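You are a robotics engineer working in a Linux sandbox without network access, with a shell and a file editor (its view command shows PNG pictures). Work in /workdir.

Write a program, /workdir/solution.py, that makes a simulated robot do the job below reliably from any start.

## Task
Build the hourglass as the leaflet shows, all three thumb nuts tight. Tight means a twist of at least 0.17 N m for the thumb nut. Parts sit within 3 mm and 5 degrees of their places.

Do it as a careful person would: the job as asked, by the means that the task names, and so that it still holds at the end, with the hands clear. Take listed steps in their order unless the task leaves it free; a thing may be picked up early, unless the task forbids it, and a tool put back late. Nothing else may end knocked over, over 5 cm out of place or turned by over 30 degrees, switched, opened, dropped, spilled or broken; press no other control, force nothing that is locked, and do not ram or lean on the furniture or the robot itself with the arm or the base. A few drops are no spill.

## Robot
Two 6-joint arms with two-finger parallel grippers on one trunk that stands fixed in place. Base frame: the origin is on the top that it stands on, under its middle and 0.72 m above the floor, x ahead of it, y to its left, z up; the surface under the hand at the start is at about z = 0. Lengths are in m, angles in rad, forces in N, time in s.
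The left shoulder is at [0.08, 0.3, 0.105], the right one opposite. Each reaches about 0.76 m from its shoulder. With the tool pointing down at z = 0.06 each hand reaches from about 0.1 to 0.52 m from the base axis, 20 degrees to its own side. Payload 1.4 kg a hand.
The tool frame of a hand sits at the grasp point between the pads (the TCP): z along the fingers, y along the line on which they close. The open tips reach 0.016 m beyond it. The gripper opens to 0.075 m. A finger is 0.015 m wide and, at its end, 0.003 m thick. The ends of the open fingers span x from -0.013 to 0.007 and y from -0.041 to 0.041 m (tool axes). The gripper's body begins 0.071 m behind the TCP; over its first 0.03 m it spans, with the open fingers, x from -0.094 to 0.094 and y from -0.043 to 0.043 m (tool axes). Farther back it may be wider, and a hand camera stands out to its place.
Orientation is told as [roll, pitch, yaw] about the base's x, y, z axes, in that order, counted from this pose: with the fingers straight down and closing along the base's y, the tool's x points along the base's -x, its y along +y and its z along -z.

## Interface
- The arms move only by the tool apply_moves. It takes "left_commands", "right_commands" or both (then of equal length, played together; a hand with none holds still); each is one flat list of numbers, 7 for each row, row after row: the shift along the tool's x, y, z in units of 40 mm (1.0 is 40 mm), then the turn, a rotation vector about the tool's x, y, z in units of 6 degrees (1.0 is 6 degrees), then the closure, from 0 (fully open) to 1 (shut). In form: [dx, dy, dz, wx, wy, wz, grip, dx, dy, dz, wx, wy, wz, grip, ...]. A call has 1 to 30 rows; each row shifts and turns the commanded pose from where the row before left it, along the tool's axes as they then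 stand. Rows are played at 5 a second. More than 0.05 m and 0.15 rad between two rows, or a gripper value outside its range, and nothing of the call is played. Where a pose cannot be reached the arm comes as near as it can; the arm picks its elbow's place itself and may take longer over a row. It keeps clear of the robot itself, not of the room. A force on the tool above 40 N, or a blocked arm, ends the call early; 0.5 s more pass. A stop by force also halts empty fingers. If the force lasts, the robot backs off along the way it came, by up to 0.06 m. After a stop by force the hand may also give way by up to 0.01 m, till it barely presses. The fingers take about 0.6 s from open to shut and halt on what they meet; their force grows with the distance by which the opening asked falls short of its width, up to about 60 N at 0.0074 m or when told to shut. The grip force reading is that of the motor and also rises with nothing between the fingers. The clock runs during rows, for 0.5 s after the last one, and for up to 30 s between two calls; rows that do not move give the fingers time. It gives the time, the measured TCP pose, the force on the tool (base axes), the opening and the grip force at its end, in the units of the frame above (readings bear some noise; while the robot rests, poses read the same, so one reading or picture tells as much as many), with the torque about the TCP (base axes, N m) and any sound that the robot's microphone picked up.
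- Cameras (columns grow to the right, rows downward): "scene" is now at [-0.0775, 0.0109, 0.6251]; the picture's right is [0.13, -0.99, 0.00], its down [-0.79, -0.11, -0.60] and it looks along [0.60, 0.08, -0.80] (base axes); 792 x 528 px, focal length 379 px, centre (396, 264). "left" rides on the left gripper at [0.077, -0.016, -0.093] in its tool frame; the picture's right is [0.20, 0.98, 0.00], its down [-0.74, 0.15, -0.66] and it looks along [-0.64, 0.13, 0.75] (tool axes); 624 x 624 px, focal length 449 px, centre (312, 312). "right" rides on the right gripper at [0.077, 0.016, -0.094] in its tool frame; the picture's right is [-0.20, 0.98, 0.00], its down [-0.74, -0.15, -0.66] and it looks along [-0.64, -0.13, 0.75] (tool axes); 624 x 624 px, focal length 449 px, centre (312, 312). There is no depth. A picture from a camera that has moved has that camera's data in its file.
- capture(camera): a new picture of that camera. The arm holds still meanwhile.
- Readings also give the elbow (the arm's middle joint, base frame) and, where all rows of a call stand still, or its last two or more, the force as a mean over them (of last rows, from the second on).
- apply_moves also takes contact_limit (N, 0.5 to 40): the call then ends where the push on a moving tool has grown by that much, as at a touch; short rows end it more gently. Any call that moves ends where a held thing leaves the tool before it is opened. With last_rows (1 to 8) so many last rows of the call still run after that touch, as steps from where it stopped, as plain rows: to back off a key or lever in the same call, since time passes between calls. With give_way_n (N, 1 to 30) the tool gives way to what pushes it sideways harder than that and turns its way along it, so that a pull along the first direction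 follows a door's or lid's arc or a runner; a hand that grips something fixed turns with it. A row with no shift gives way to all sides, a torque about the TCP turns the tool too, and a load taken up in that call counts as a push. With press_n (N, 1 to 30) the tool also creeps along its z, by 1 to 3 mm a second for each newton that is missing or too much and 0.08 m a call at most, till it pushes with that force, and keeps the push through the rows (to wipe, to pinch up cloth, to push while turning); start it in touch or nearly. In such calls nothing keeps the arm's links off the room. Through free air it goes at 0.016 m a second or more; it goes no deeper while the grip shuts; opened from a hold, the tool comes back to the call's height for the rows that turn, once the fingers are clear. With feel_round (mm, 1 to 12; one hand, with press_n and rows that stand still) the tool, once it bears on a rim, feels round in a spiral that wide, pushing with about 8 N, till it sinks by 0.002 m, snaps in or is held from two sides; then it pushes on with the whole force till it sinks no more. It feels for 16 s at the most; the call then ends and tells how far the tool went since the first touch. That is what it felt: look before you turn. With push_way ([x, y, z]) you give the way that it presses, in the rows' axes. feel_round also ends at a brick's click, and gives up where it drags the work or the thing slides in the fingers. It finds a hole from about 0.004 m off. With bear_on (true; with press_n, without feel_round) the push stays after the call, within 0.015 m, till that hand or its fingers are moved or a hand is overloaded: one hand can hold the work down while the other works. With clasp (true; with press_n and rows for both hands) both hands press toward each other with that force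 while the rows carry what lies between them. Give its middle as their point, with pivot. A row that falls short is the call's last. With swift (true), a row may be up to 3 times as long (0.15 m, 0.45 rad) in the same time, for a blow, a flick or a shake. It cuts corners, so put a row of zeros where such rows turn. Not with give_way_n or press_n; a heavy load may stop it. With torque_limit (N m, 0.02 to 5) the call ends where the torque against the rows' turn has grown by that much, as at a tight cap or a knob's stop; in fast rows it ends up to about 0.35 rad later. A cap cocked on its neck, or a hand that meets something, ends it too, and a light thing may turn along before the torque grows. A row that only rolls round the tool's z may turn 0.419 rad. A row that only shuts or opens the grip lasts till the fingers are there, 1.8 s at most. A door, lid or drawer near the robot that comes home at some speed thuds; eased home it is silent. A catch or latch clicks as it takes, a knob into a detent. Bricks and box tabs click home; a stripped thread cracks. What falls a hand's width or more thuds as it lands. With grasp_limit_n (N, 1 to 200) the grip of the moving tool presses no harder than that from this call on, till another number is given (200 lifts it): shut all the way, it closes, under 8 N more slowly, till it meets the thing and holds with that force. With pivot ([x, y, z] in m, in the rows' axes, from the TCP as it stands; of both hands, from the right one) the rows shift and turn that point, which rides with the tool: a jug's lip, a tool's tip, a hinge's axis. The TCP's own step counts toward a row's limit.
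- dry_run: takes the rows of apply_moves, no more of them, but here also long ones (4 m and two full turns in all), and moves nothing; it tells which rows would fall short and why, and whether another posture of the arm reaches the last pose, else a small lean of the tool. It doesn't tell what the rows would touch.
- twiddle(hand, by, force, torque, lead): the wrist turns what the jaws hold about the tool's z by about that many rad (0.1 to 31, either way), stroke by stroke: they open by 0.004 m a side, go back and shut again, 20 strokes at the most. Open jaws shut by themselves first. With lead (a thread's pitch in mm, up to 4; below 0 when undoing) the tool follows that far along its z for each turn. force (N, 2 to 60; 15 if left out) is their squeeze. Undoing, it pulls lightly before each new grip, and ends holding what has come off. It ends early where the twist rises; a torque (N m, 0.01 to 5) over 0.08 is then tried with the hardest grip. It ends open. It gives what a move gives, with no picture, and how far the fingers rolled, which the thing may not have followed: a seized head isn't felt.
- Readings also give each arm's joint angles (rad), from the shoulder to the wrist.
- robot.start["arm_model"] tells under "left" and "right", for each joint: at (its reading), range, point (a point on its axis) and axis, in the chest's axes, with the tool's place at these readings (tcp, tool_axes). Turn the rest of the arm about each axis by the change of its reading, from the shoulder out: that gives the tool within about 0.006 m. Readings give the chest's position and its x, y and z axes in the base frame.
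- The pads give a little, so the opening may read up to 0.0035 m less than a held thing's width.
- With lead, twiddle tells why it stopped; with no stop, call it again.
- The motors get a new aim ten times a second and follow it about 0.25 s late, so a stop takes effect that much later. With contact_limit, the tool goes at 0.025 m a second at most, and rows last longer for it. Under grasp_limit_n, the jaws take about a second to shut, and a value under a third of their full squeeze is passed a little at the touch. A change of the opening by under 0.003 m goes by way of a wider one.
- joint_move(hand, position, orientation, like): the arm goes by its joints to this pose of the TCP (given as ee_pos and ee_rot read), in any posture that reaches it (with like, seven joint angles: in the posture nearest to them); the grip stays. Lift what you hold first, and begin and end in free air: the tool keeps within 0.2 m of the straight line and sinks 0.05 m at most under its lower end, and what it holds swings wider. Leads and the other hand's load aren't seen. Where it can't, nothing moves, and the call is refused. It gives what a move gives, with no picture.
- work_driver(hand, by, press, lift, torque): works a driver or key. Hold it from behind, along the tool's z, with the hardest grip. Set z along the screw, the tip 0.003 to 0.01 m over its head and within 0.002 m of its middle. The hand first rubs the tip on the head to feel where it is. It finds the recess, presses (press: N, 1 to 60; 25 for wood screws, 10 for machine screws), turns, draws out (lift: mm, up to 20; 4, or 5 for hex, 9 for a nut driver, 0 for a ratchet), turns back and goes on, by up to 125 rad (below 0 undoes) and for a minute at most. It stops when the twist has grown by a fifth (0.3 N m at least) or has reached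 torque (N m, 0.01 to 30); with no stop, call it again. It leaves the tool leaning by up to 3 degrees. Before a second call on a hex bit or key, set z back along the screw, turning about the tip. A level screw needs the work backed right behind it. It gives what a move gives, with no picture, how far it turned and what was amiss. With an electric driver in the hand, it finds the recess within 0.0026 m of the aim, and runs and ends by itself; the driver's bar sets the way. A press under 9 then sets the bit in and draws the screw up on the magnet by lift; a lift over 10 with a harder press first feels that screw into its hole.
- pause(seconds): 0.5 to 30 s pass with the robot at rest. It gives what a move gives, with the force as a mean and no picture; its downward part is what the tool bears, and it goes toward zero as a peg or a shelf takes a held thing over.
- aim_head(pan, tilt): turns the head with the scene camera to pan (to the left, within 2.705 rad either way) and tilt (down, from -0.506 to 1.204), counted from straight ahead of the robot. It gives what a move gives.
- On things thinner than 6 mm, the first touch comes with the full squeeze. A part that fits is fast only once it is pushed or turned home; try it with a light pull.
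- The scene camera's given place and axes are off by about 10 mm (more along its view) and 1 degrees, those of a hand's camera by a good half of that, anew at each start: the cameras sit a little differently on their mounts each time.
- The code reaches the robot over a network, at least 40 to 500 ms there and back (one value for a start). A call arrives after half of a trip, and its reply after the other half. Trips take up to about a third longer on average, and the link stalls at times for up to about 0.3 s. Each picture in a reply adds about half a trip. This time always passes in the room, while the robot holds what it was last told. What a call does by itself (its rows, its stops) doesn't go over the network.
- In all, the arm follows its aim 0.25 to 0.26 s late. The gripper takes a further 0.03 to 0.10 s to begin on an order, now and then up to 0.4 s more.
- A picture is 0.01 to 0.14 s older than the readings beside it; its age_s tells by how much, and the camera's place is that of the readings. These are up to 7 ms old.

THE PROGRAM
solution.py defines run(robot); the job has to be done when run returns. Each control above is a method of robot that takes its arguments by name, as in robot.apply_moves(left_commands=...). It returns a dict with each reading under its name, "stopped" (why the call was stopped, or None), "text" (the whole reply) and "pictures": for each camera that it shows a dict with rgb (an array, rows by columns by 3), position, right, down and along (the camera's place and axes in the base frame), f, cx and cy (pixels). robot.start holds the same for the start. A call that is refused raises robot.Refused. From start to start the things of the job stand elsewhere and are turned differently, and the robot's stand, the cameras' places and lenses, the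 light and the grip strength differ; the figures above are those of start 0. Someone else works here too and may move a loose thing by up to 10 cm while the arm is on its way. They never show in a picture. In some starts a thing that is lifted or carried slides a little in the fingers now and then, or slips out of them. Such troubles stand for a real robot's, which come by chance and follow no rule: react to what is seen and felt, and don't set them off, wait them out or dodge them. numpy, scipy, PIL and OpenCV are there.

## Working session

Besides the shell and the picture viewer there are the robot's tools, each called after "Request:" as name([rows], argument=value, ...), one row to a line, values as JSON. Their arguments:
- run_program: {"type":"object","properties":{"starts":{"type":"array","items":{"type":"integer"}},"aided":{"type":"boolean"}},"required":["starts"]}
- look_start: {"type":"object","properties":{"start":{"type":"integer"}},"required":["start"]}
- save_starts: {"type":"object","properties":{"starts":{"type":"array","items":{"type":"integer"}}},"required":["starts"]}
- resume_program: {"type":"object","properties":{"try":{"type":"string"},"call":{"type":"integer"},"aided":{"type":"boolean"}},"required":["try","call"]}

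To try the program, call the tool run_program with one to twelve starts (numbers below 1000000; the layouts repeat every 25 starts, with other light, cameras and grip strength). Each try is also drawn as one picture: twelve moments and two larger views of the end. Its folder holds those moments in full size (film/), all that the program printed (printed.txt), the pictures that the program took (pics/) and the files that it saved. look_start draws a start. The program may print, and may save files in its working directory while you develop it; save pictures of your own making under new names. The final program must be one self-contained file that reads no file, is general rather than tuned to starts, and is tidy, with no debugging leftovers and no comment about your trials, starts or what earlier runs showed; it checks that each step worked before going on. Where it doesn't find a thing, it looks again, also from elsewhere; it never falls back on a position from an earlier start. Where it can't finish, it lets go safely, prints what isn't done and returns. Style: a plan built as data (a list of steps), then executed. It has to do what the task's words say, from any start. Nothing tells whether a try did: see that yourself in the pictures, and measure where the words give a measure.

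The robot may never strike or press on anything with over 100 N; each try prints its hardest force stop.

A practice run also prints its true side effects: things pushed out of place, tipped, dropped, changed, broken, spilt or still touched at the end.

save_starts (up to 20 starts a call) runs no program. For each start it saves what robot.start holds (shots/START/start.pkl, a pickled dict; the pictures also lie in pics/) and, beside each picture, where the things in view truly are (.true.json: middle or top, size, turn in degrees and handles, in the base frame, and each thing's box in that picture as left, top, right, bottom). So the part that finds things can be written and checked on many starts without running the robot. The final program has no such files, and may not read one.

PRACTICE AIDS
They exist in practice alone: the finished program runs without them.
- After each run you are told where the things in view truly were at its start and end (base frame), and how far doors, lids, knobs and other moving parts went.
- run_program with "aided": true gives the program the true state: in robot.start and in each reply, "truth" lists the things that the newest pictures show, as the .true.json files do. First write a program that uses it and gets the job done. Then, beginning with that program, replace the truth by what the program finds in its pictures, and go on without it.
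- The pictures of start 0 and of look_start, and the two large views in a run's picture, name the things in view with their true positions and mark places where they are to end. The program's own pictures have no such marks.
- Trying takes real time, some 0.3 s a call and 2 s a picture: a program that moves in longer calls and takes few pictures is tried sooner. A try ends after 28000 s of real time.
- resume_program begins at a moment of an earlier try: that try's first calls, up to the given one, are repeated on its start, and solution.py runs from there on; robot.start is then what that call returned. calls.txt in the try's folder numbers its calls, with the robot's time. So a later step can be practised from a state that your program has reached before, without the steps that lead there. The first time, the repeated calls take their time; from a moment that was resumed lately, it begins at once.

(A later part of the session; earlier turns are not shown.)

View /workdir/tmp/m0.png

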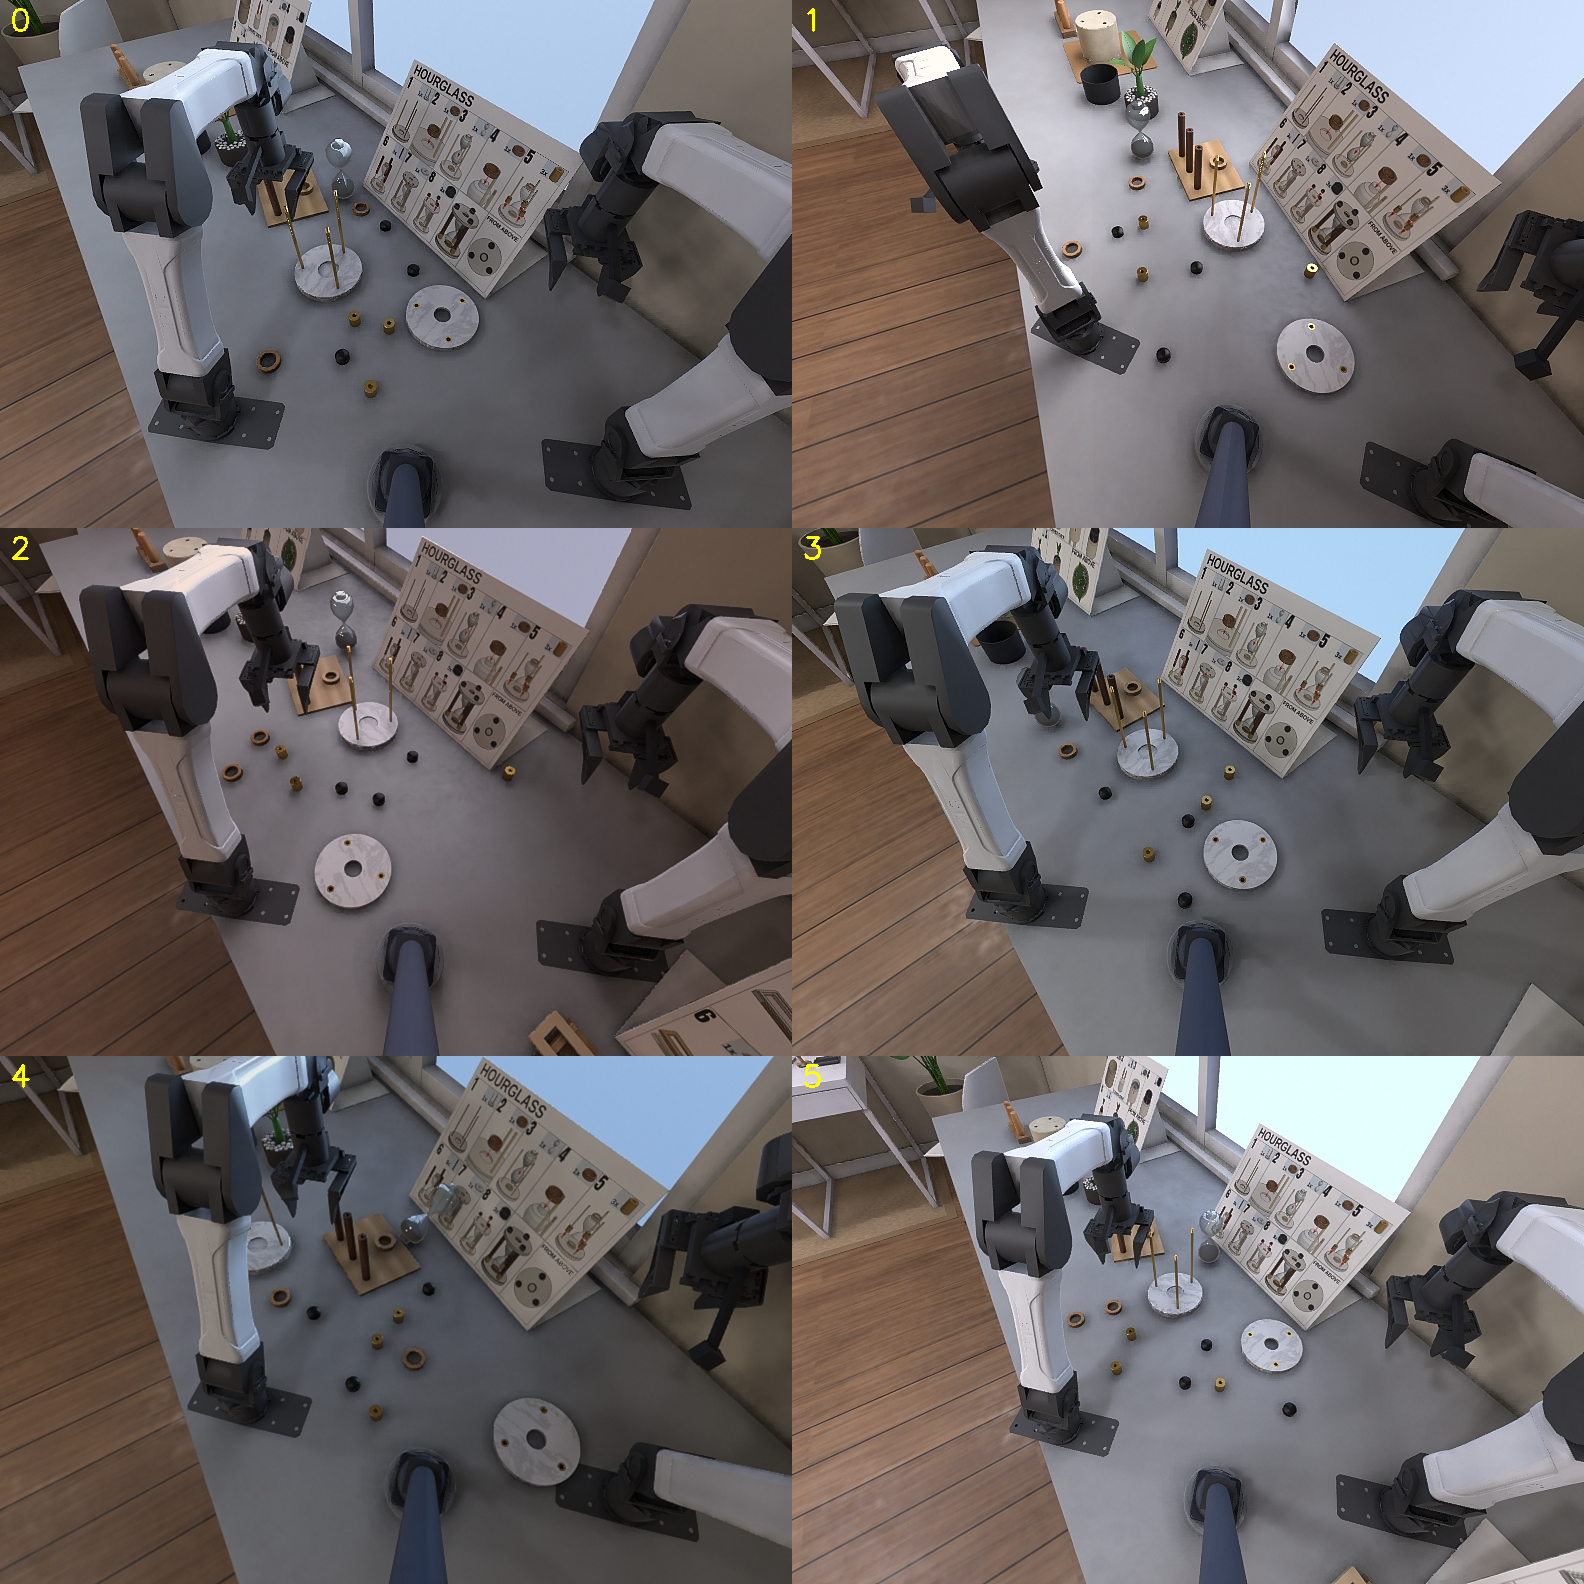

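View /workdir/tmp/m6.png

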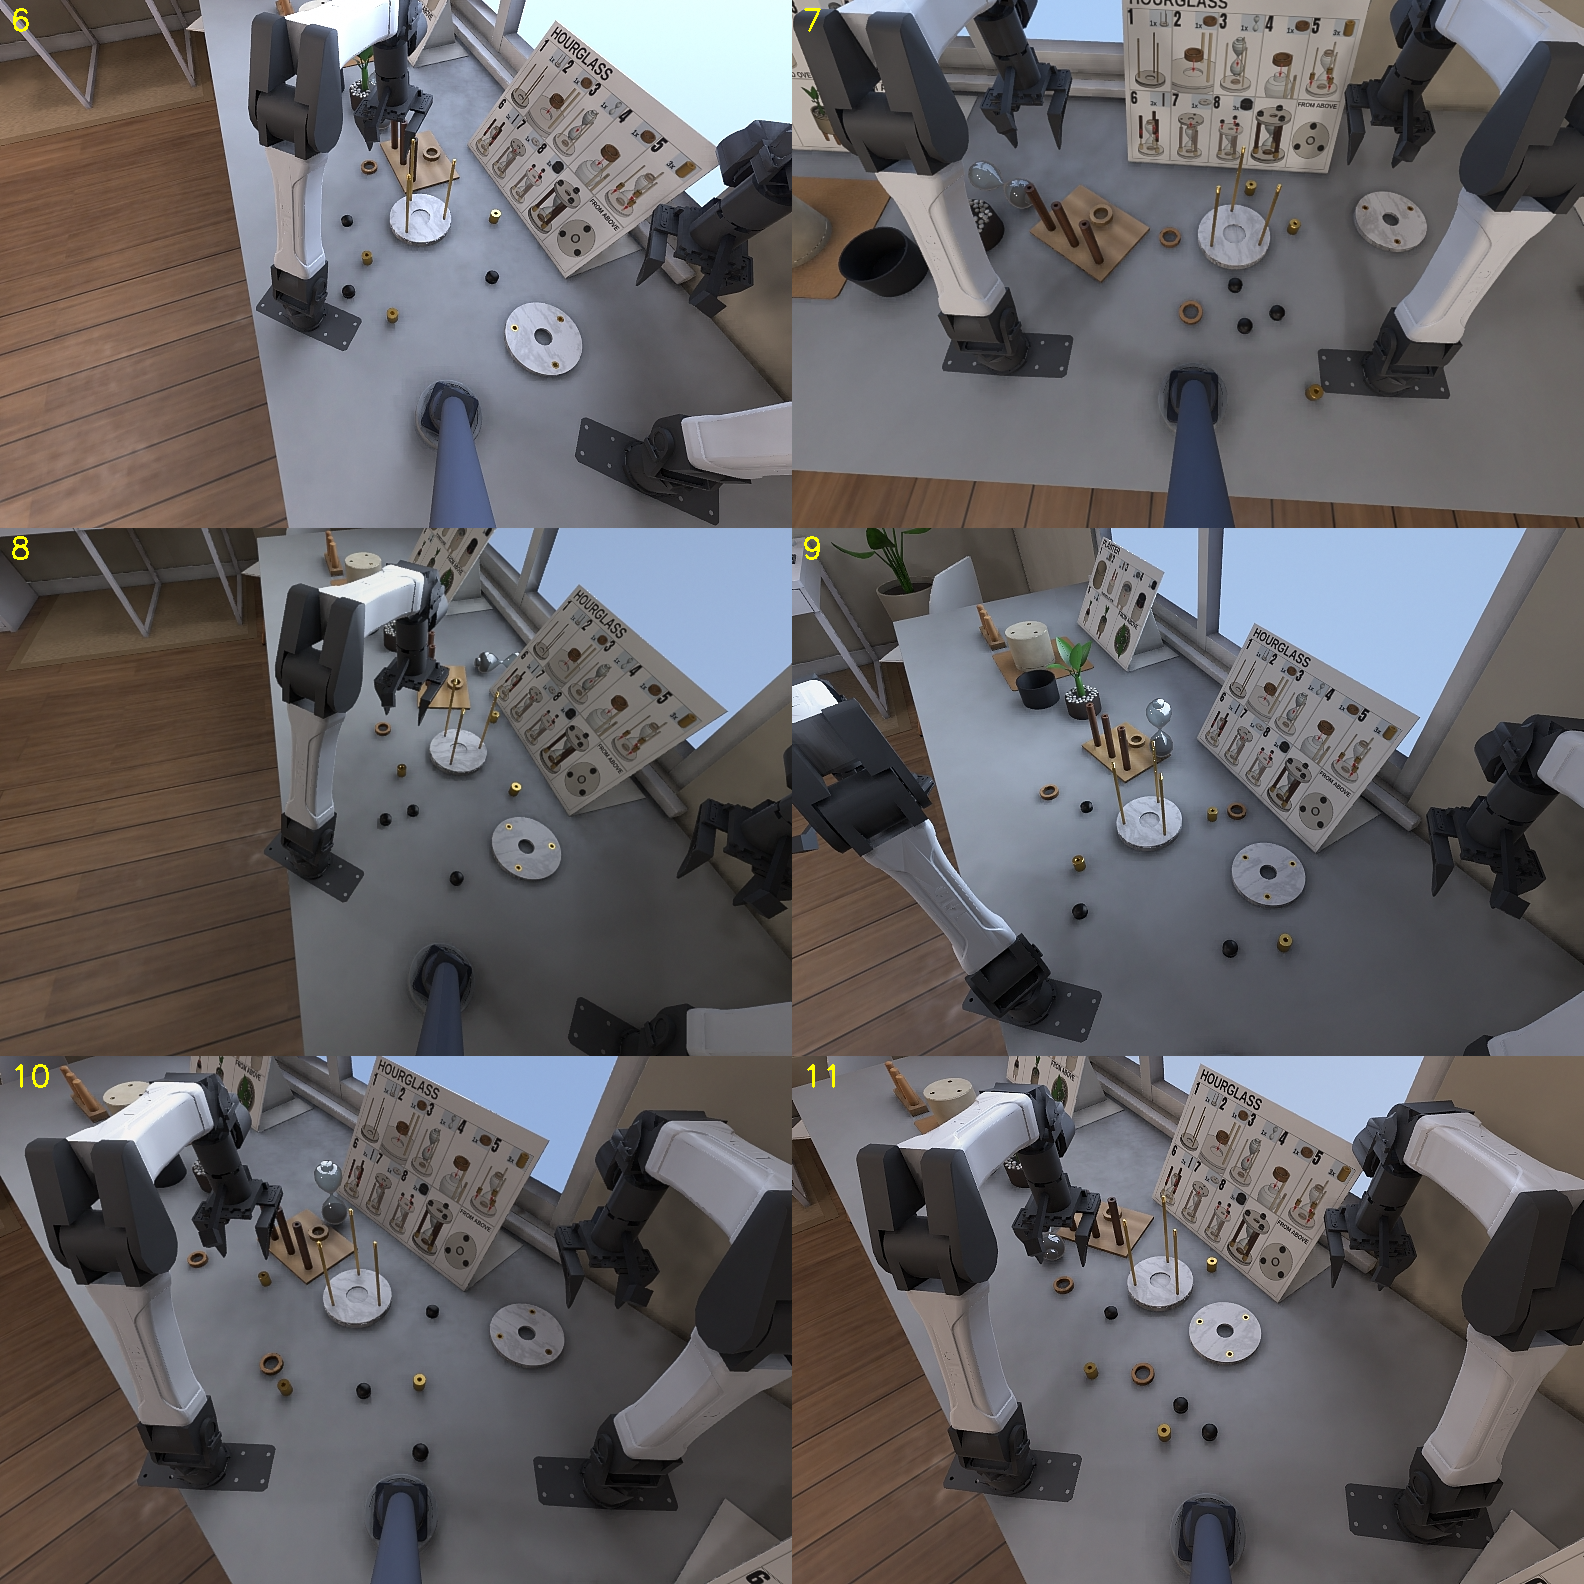

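View /workdir/tmp/m12.png

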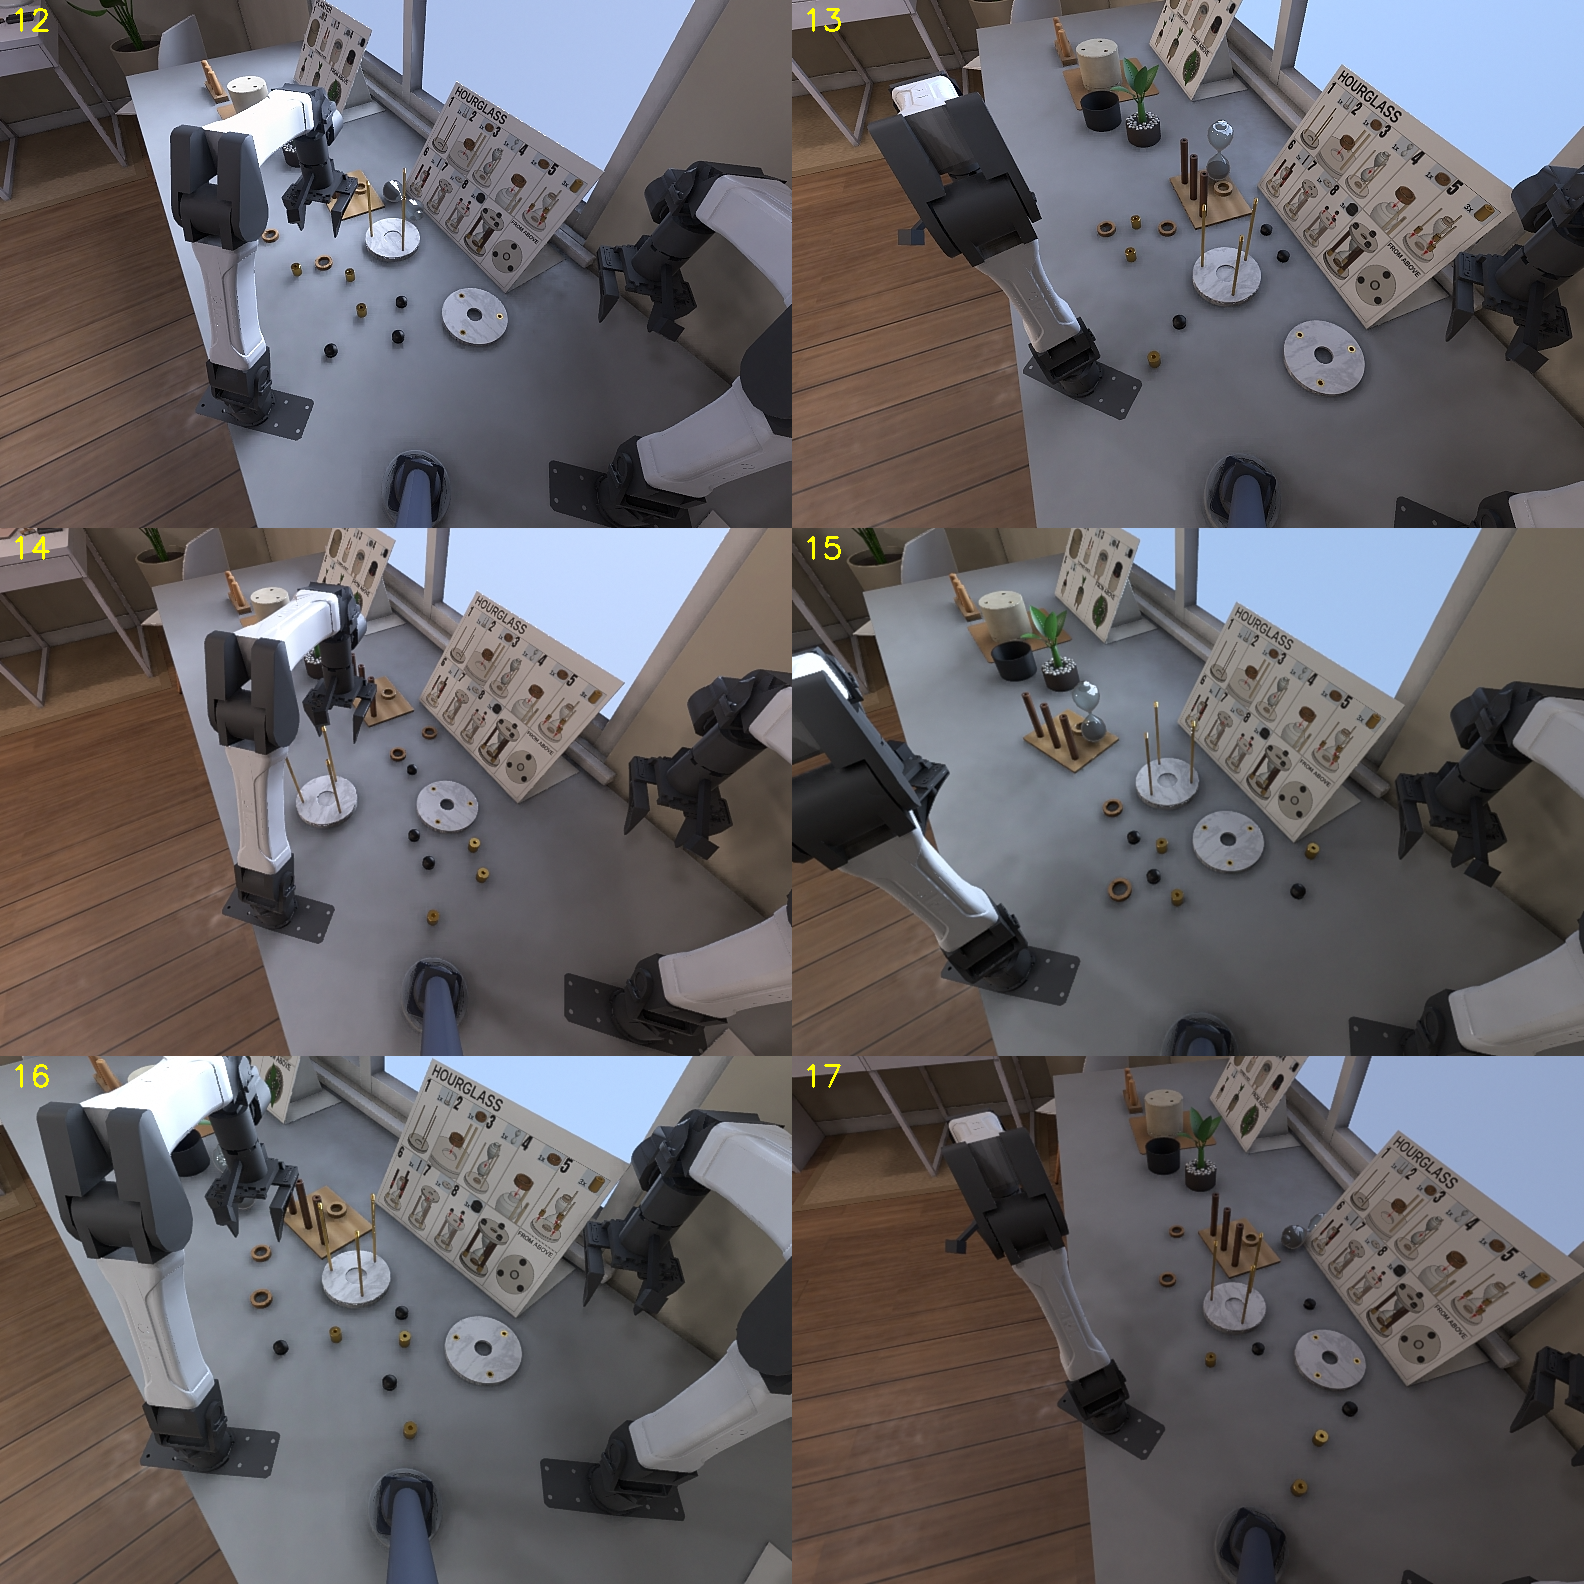

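View /workdir/tmp/m18.png

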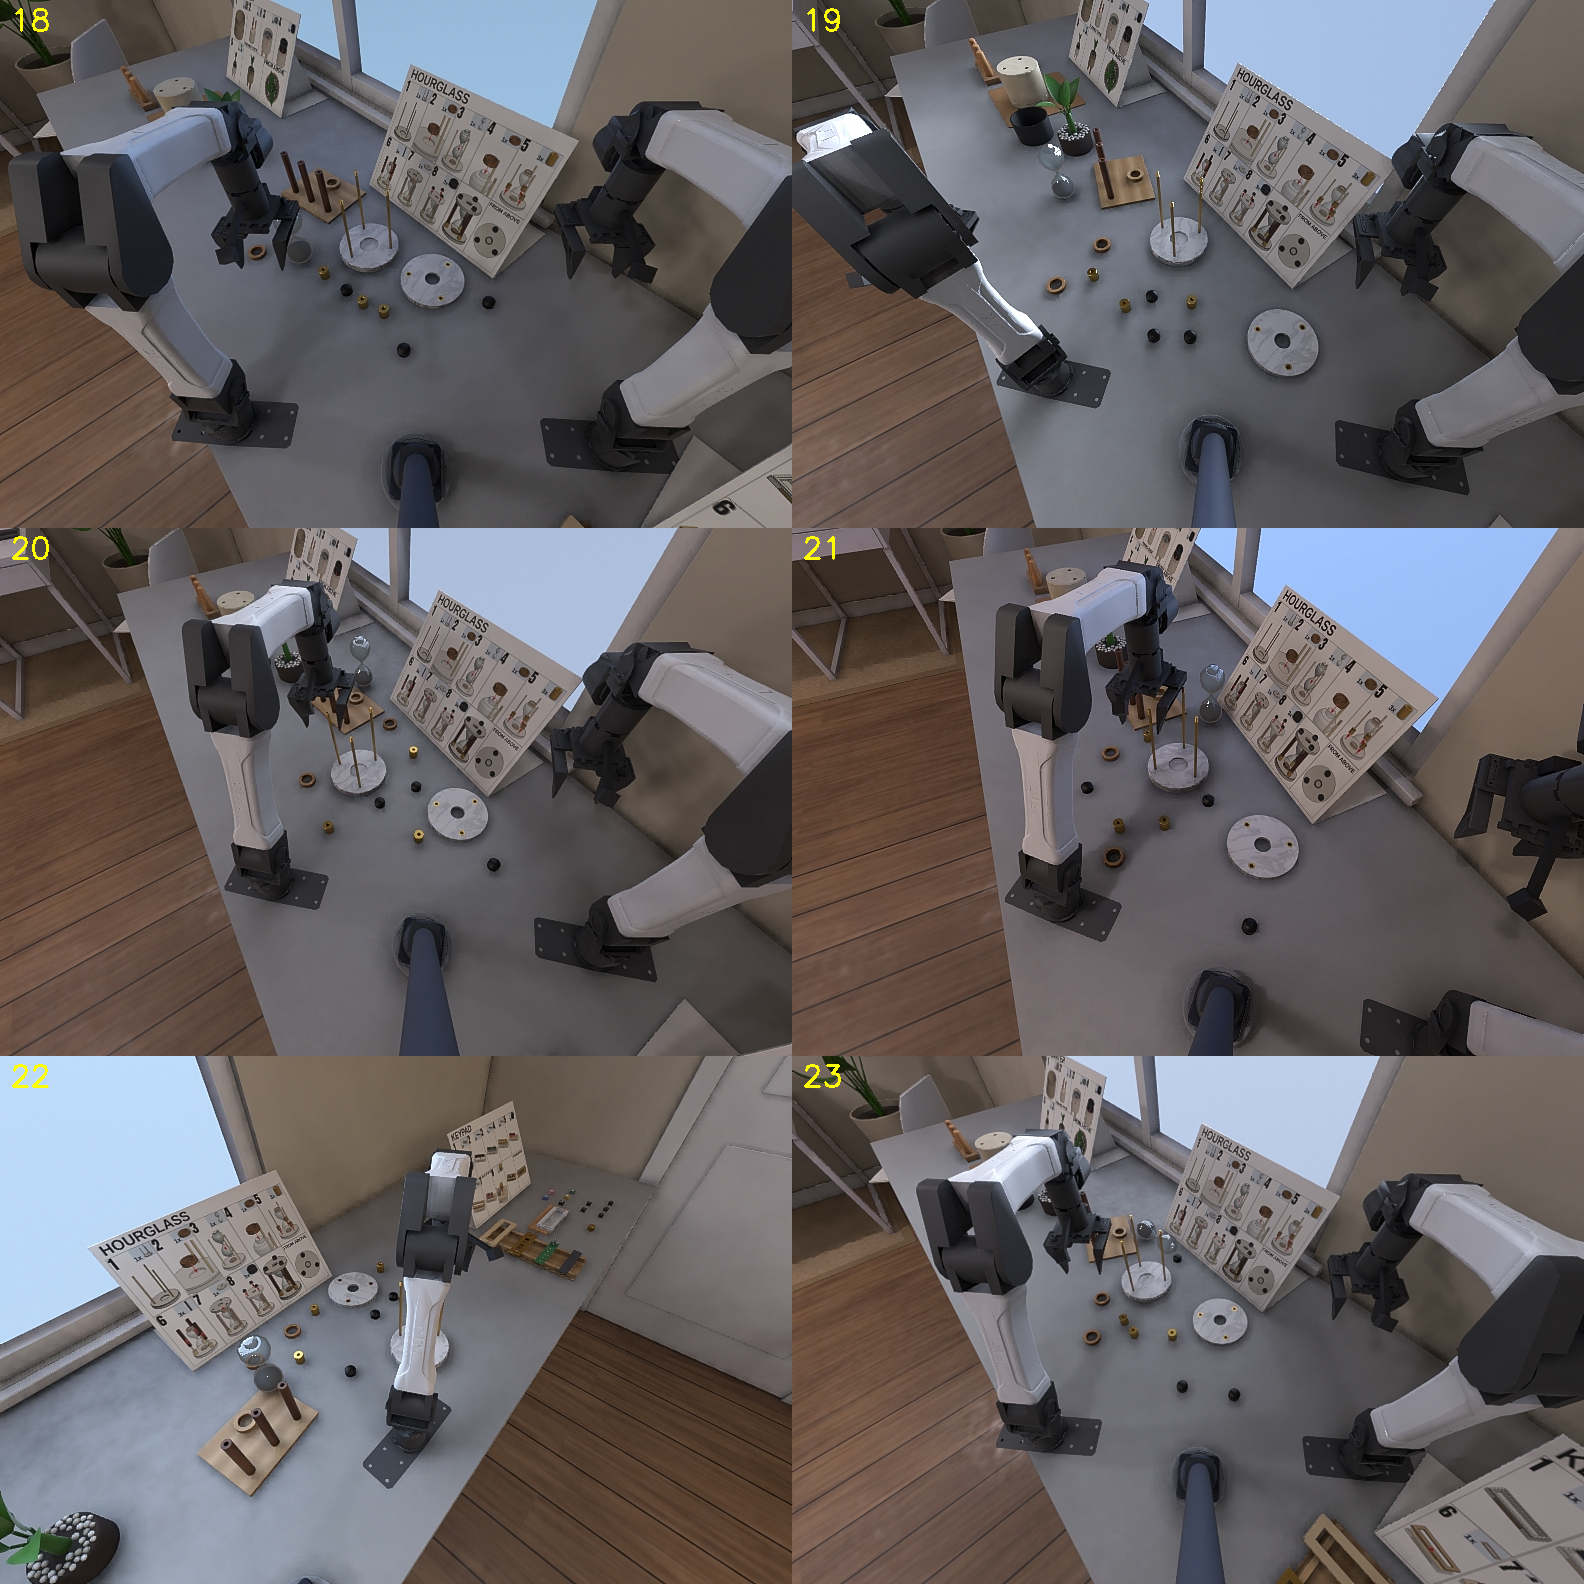

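```bash
cd /workdir; cat > tmp/tab.py <<'E'
import json, collections, numpy as np
L=np.array([.06,.3]);R=np.array([.06,-.3])
def f(x):
    c=np.array(x['centre'][:2]); return f"({c[0]:.2f},{c[1]:.2f}|L{np.linalg.norm(c-L):.2f} R{np.linalg.norm(c-R):.2f})"
for i in range(25):
    d=collections.defaultdict(dict)
    for cam in ['scene','left','right']:
        t=json.load(open(f'/workdir/shots/{i}/pics/000_{cam}.true.json'))['things']
        for x in t: d[x['name']][tuple(x['centre'])]=x
    g=lambda n:list(d[n].values())
    b=g('glass bulb')
    print(i,'foot',[f(x) for x in g('marble foot')],'bulb',[(f(x),x['centre'][2],x['tilt'],x['yaw']) for x in b],'top',[f(x) for x in g('marble top')],'col',[f(x)[-12:] for x in g('walnut column')])
E
python3 tmp/tab.py; python3 -c "
import cv2
im=cv2.imread('shots/7/pics/000_scene.png')[0:180,325:565]
cv2.imwrite('tmp/a.png',cv2.resize(im,None,fx=5,fy=5,interpolation=cv2.INTER_CUBIC))"
```

```text
0 foot ['(0.36,0.19|L0.32 R0.58)'] bulb [('(0.59,0.21|L0.54 R0.74)', 0.076, 0, 16.0)] top ['(0.29,-0.04|L0.41 R0.35)'] col ['L0.50 R0.84)', 'L0.45 R0.78)']
1 foot ['(0.41,0.14|L0.39 R0.56)'] bulb [('(0.54,0.43|L0.50 R0.87)', 0.076, 0, 76.0)] top ['(0.20,-0.09|L0.41 R0.25)'] col ['L0.52 R0.82)', 'L0.47 R0.76)', 'L0.43 R0.70)']
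2 foot ['(0.47,0.15|L0.44 R0.61)'] bulb [('(0.74,0.26|L0.69 R0.88)', 0.076, 0, -124.0)] top ['(0.13,0.12|L0.20 R0.42)'] col ['L0.57 R0.87)', 'L0.52 R0.82)', 'L0.46 R0.76)']
3 foot ['(0.40,0.14|L0.37 R0.56)'] bulb [('(0.47,0.39|L0.42 R0.80)', 0.076, 0, 29.0)] top ['(0.18,-0.06|L0.38 R0.27)'] col ['L0.53 R0.81)', 'L0.49 R0.75)', 'L0.45 R0.69)']
4 foot ['(0.38,0.42|L0.34 R0.79)'] bulb [('(0.51,0.09|L0.50 R0.60)', 0.055, 54, 20.0)] top ['(0.11,-0.17|L0.47 R0.15)'] col ['L0.38 R0.68)', 'L0.35 R0.62)', 'L0.32 R0.57)']
5 foot ['(0.42,0.18|L0.38 R0.60)'] bulb [('(0.57,0.12|L0.54 R0.66)', 0.076, 0, -41.0)] top ['(0.33,-0.07|L0.46 R0.36)'] col ['L0.60 R0.92)', 'L0.54 R0.87)', 'L0.48 R0.81)']
6 foot ['(0.35,0.19|L0.31 R0.57)'] bulb [('(0.60,0.41|L0.55 R0.89)', 0.076, 0, -60.0)] top ['(0.20,-0.11|L0.43 R0.23)'] col ['L0.48 R0.80)', 'L0.44 R0.74)', 'L0.39 R0.68)']
7 foot ['(0.30,-0.06|L0.44 R0.34)'] bulb [('(0.38,0.39|L0.33 R0.76)', 0.027, 90, 155.0)] top ['(0.35,-0.37|L0.73 R0.30)'] col ['L0.24 R0.63)', 'L0.22 R0.57)', 'L0.21 R0.51)']
8 foot ['(0.46,0.17|L0.42 R0.62)'] bulb [('(0.82,0.20|L0.76 R0.91)', 0.027, 90, 31.0)] top ['(0.30,-0.05|L0.42 R0.35)'] col ['L0.64 R0.93)', 'L0.58 R0.87)', 'L0.53 R0.81)']
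9 foot ['(0.42,0.23|L0.37 R0.64)'] bulb [('(0.63,0.26|L0.58 R0.80)', 0.084, 0, 55.0)] top ['(0.36,-0.02|L0.44 R0.41)'] col ['L0.59 R0.93)', 'L0.55 R0.87)', 'L0.51 R0.81)']
10 foot ['(0.39,0.10|L0.38 R0.52)'] bulb [('(0.61,0.17|L0.56 R0.73)', 0.076, 0, -81.0)] top ['(0.32,-0.22|L0.58 R0.27)'] col ['L0.48 R0.77)', 'L0.44 R0.71)', 'L0.41 R0.65)']
11 foot ['(0.45,0.13|L0.42 R0.58)'] bulb [('(0.55,0.39|L0.50 R0.85)', 0.027, 90, -69.0)] top ['(0.34,-0.01|L0.42 R0.41)'] col ['L0.53 R0.84)', 'L0.51 R0.78)', 'L0.50 R0.73)']
12 foot ['(0.50,0.16|L0.46 R0.64)'] bulb [('(0.63,0.16|L0.59 R0.73)', 0.027, 90, 137.0)] top ['(0.33,-0.06|L0.45 R0.36)'] col ['L0.61 R0.92)', 'L0.56 R0.86)', 'L0.51 R0.80)']
13 foot ['(0.35,0.15|L0.33 R0.53)'] bulb [('(0.62,0.27|L0.56 R0.80)', 0.084, 0, 143.0)] top ['(0.26,-0.06|L0.41 R0.31)'] col ['L0.51 R0.82)', 'L0.47 R0.76)', 'L0.43 R0.70)']
14 foot ['(0.31,0.31|L0.25 R0.65)'] bulb [('(0.48,0.51|L0.47 R0.91)', 0.076, 0, 115.0)] top ['(0.37,0.05|L0.40 R0.46)'] col ['L0.64 R0.93)', 'L0.59 R0.87)', 'L0.55 R0.81)']
15 foot ['(0.47,0.15|L0.43 R0.61)'] bulb [('(0.57,0.35|L0.51 R0.82)', 0.084, 0, -31.0)] top ['(0.35,0.01|L0.41 R0.42)'] col ['L0.52 R0.92)', 'L0.48 R0.86)', 'L0.44 R0.80)']
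16 foot ['(0.41,0.13|L0.39 R0.55)'] bulb [('(0.59,0.41|L0.55 R0.89)', 0.076, 0, -29.0)] top ['(0.27,-0.12|L0.47 R0.28)'] col ['L0.52 R0.79)', 'L0.48 R0.73)', 'L0.45 R0.67)']
17 foot ['(0.39,0.22|L0.34 R0.62)'] bulb [('(0.69,0.17|L0.65 R0.79)', 0.027, 90, -119.0)] top ['(0.37,0.00|L0.43 R0.43)'] col ['L0.53 R0.85)', 'L0.49 R0.79)', 'L0.45 R0.73)']
18 foot ['(0.44,0.12|L0.42 R0.57)'] bulb [('(0.41,0.27|L0.35 R0.67)', 0.076, 0, -153.0)] top ['(0.36,-0.03|L0.44 R0.41)'] col ['L0.57 R0.85)', 'L0.53 R0.79)', 'L0.50 R0.73)']
19 foot ['(0.41,0.15|L0.39 R0.57)'] bulb [('(0.51,0.47|L0.48 R0.89)', 0.076, 0, 125.0)] top ['(0.21,-0.10|L0.43 R0.25)'] col ['L0.57 R0.90)', 'L0.52 R0.85)', 'L0.46 R0.80)']
20 foot ['(0.36,0.21|L0.31 R0.59)'] bulb [('(0.70,0.28|L0.64 R0.86)', 0.076, 0, -144.0)] top ['(0.29,-0.04|L0.41 R0.35)'] col ['L0.54 R0.87)', 'L0.50 R0.80)', 'L0.46 R0.75)']
21 foot ['(0.41,0.23|L0.36 R0.63)'] bulb [('(0.59,0.21|L0.54 R0.74)', 0.076, 0, 46.0)] top ['(0.29,0.00|L0.37 R0.38)'] col ['L0.58 R0.94)', 'L0.53 R0.88)', 'L0.48 R0.82)']
22 foot ['(0.17,-0.48|L0.79 R0.21)'] bulb [('(0.35,-0.20|L0.58 R0.31)', 0.084, 0, -17.0)] top ['(0.43,-0.53|L0.90 R0.43)'] col ['L0.41 R0.29)', 'L0.46 R0.25)', 'L0.52 R0.22)']
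23 foot ['(0.47,0.17|L0.43 R0.62)'] bulb [('(0.63,0.16|L0.58 R0.73)', 0.027, 90, -39.0)] top ['(0.35,-0.03|L0.44 R0.40)'] col ['L0.62 R0.91)', 'L0.57 R0.86)', 'L0.51 R0.81)']
24 foot ['(0.37,0.01|L0.42 R0.44)'] bulb [('(0.38,0.30|L0.32 R0.68)', 0.076, 0, 108.0)] top ['(0.13,-0.14|L0.45 R0.17)'] col ['L0.53 R0.80)', 'L0.50 R0.74)', 'L0.46 R0.68)']
```

View /workdir/tmp/a.png

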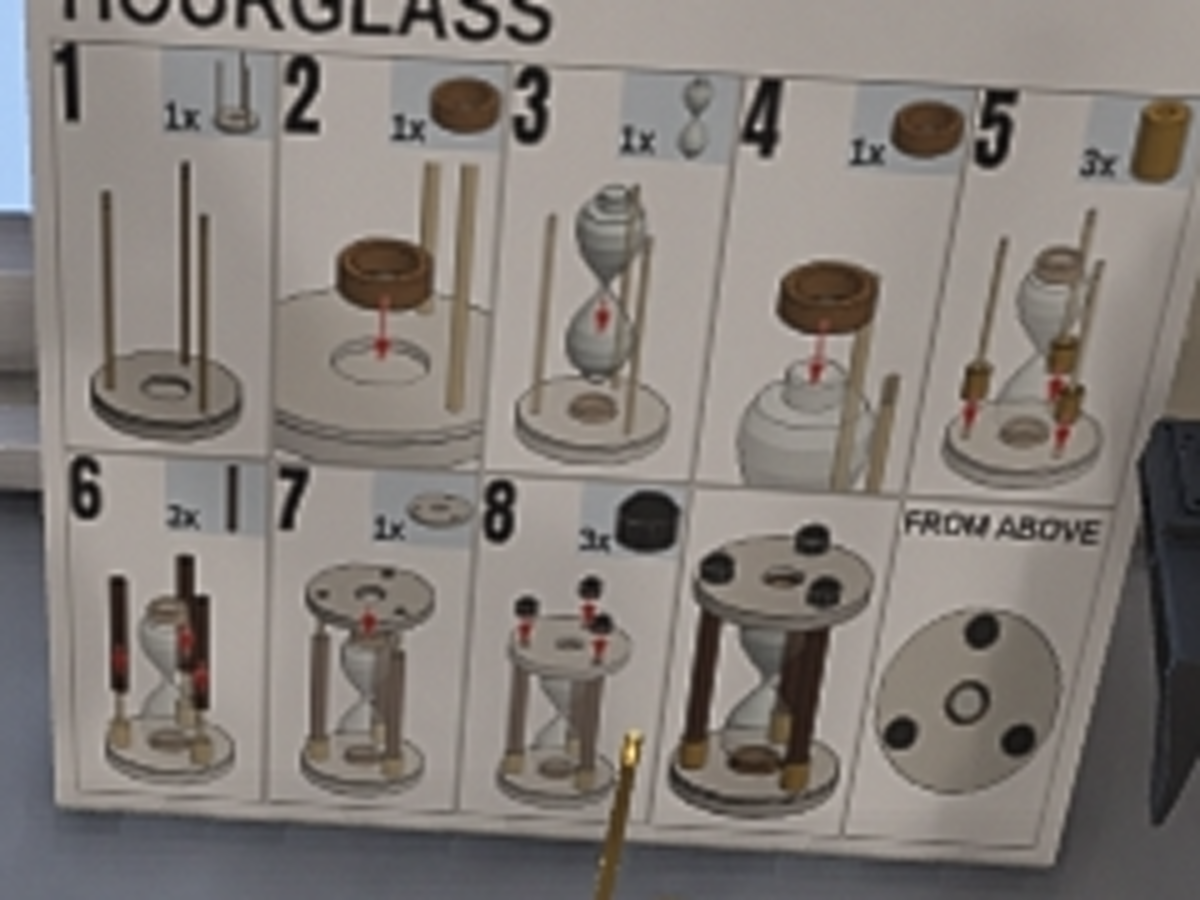

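```bash
cd /workdir; cat > solution.py <<'E'
import numpy as np, time, os
def run(robot):
    print([a for a in dir(robot) if not a.startswith('_')])
    print(os.getcwd(), os.listdir('.'))
    def show(tag,r,t0):
        print(tag, round(time.time()-t0,2), {k:v for k,v in r.items() if k not in('pictures','text','truth','arm_model') and not k.startswith('right') and not k.startswith('chest')}, list(r.get('pictures',{})), 'truth' in r)
    t=time.time(); r=robot.apply_moves(left_commands=[0,0,0,0,0,0,0]); show('zero',r,t); print(r['text'])
    t=time.time(); r=robot.apply_moves(left_commands=[0,0,0,0,0,0,0]); show('zero',r,t)
    t=time.time(); r=robot.apply_moves(left_commands=[0.5,0,-0.2,0,0,0,0]*3); show('back',r,t)
    t=time.time(); r=robot.apply_moves(left_commands=[0,0,0,0,0,0,0]); show('zero',r,t)
    t=time.time(); r=robot.apply_moves(left_commands=[0,0,0,0,0,0,0]*30); show('zero30',r,t)
    for k in range(4):
        t=time.time(); r=robot.apply_moves(left_commands=[0.025,0,0,0,0,0,0]); show('1mm',r,t)
    t=time.time(); r=robot.dry_run(left_commands=[0,0,-1,0,0,0,0]*3); show('dry',r,t); print(r['text'])
    t=time.time(); r=robot.capture(camera='left'); show('cap',r,t); print(r['text'])
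    t=time.time(); r=robot.capture(camera='scene'); show('cap',r,t)
    t=time.time(); r=robot.pause(seconds=10); show('pause',r,t)
    t=time.time(); r=robot.aim_head(pan=0.3,tilt=0.8); show('aim',r,t)
    print(r.get('truth'))
E
```

```text
(no output)
```

Request:
run_program(starts=[0], aided=true)

```text
start 0: the program ran to its end; ended at 27 s after 14 calls; force stops 0; side effects: hg base is still touched; picture: runs/003_start0/film.png
truly, at the start (base frame, m): marble foot middle [0.357, 0.193, 0.092], turned -115.0 degrees; glass bulb middle [0.593, 0.213, 0.076], turned 16.0 degrees; cork ring middle [0.158, 0.25, 0.006], turned -25.0 degrees; cork ring middle [0.549, 0.163, 0.006], turned -129.0 degrees; marble top middle [0.286, -0.039, 0.006], turned -135.0 degrees; brass collar middle [0.131, 0.069, 0.013], turned 111.0 degrees; brass collar middle [0.256, 0.12, 0.013], turned 30.0 degrees; walnut column middle [0.557, 0.375, 0.067], turned -151.0 degrees; brass collar middle [0.249, 0.055, 0.013], turned 42.0 degrees; walnut column middle [0.505, 0.346, 0.067], turned -151.0 degrees; thumb nut middle [0.183, 0.127, 0.009], turned -101.0 degrees; thumb nut middle [0.502, 0.099, 0.009], turned -64.0 degrees; thumb nut middle [0.386, 0.025, 0.009], turned -85.0 degrees; parts board middle [0.577, 0.341, 0.012], turned -151.0 degrees; leaflet middle [0.553, -0.04, 0.133], turned -135.0 degrees; faux plant middle [0.704, 0.527, 0.105], turned -135.0 degrees
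truly, at the end (base frame, m): marble foot middle [0.351, 0.199, 0.093], turned -106.0 degrees; glass bulb middle [0.593, 0.213, 0.076], turned 16.0 degrees; cork ring middle [0.158, 0.25, 0.006], turned -25.0 degrees; cork ring middle [0.549, 0.163, 0.006], turned -129.0 degrees; marble top middle [0.286, -0.039, 0.006], turned -135.0 degrees; brass collar middle [0.131, 0.069, 0.013], turned 111.0 degrees; walnut column middle [0.61, 0.405, 0.067], turned -151.0 degrees; brass collar middle [0.256, 0.12, 0.013], turned 30.0 degrees; walnut column middle [0.557, 0.375, 0.067], turned -151.0 degrees; brass collar middle [0.249, 0.055, 0.013], turned 42.0 degrees; walnut column middle [0.505, 0.346, 0.067], turned -151.0 degrees; thumb nut middle [0.183, 0.127, 0.009], turned -101.0 degrees; thumb nut middle [0.502, 0.099, 0.009], turned -64.0 degrees; thumb nut middle [0.386, 0.025, 0.009], turned -85.0 degrees; parts board middle [0.577, 0.341, 0.012], turned -151.0 degrees; leaflet middle [0.553, -0.04, 0.133], turned -135.0 degrees
e': [-0.08, 0.06, 0.14], 'left_finger_gap': 0.075, 'left_gripper_force': 0.0, 'left_joint angles': [0.003, 0.199, 0.0, 1.503, 1.405, 1.559, 0.019], 'left_elbow': [0.1321, 0.3016, 0.3643], 'head pan, tilt': [0.3, 0.801]} [] True
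[{'name': 'marble foot', 'centre': [0.351, 0.199, 0.093], 'size': [0.134, 0.134, 0.184], 'yaw': -106.0, 'tilt': 2, 'foot_top_z': [-0.002, 0.189]}, {'name': 'glass bulb', 'centre': [0.593, 0.213, 0.076], 'size': [0.057, 0.054, 0.152], 'yaw': 16.0, 'tilt': 0, 'foot_top_z': [0.0, 0.152]}, {'name': 'cork ring', 'centre': [0.158, 0.25, 0.006], 'size': [0.04, 0.04, 0.012], 'yaw': -25.0, 'tilt': 0, 'foot_top_z': [0.0, 0.012]}, {'name': 'cork ring', 'centre': [0.549, 0.163, 0.006], 'size': [0.04, 0.04, 0.012], 'yaw': -129.0, 'tilt': 0, 'foot_top_z': [0.0, 0.012]}, {'name': 'marble top', 'centre': [0.286, -0.039, 0.006], 'size': [0.132, 0.134, 0.012], 'yaw': -135.0, 'tilt': 0, 'foot_top_z': [0.0, 0.012]}, {'name': 'brass collar', 'centre': [0.131, 0.069, 0.013], 'size': [0.021, 0.021, 0.025], 'yaw': 111.0, 'tilt': 0, 'foot_top_z': [0.0, 0.025]}, {'name': 'walnut column', 'centre': [0.61, 0.405, 0.067], 'size': [0.017, 0.017, 0.118], 'yaw': -151.0, 'tilt': 0, 'foot_top_z': [0.008, 0.126]}, {'name': 'brass collar', 'centre': [0.256, 0.12, 0.013], 'size': [0.021, 0.021, 0.025], 'yaw': 30.0, 'tilt': 0, 'foot_top_z': [0.0, 0.025]}, {'name': 'walnut column', 'centre': [0.557, 0.375, 0.067], 'size': [0.017, 0.017, 0.118], 'yaw': -151.0, 'tilt': 0, 'foot_top_z': [0.008, 0.126]}, {'name': 'brass collar', 'centre': [0.249, 0.055, 0.013], 'size': [0.021, 0.021, 0.025], 'yaw': 42.0, 'tilt': 0, 'foot_top_z': [0.0, 0.025]}, {'name': 'walnut column', 'centre': [0.505, 0.346, 0.067], 'size': [0.017, 0.017, 0.118], 'yaw': -151.0, 'tilt': 0, 'foot_top_z': [0.008, 0.126]}, {'name': 'thumb nut', 'centre': [0.183, 0.127, 0.009], 'size': [0.025, 0.025, 0.018], 'yaw': -101.0, 'tilt': 0, 'foot_top_z': [0.0, 0.018]}, {'name': 'thumb nut', 'centre': [0.502, 0.099, 0.009], 'size': [0.025, 0.025, 0.018], 'yaw':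 -64.0, 'tilt': 0, 'foot_top_z': [0.0, 0.018]}, {'name': 'thumb nut', 'centre': [0.386, 0.025, 0.009], 'size': [0.025, 0.025, 0.018], 'yaw': -85.0, 'tilt': 0, 'foot_top_z': [0.0, 0.018]}, {'name': 'parts board', 'centre': [0.577, 0.341, 0.012], 'size': [0.18, 0.14, 0.024], 'yaw': -151.0, 'tilt': 0, 'foot_top_z': [0.0, 0.024]}, {'name': 'leaflet', 'centre': [0.553, -0.04, 0.133], 'size': [0.42, 0.193, 0.265], 'yaw': -135.0, 'tilt': 0, 'foot_top_z': [0.0, 0.265]}]
```

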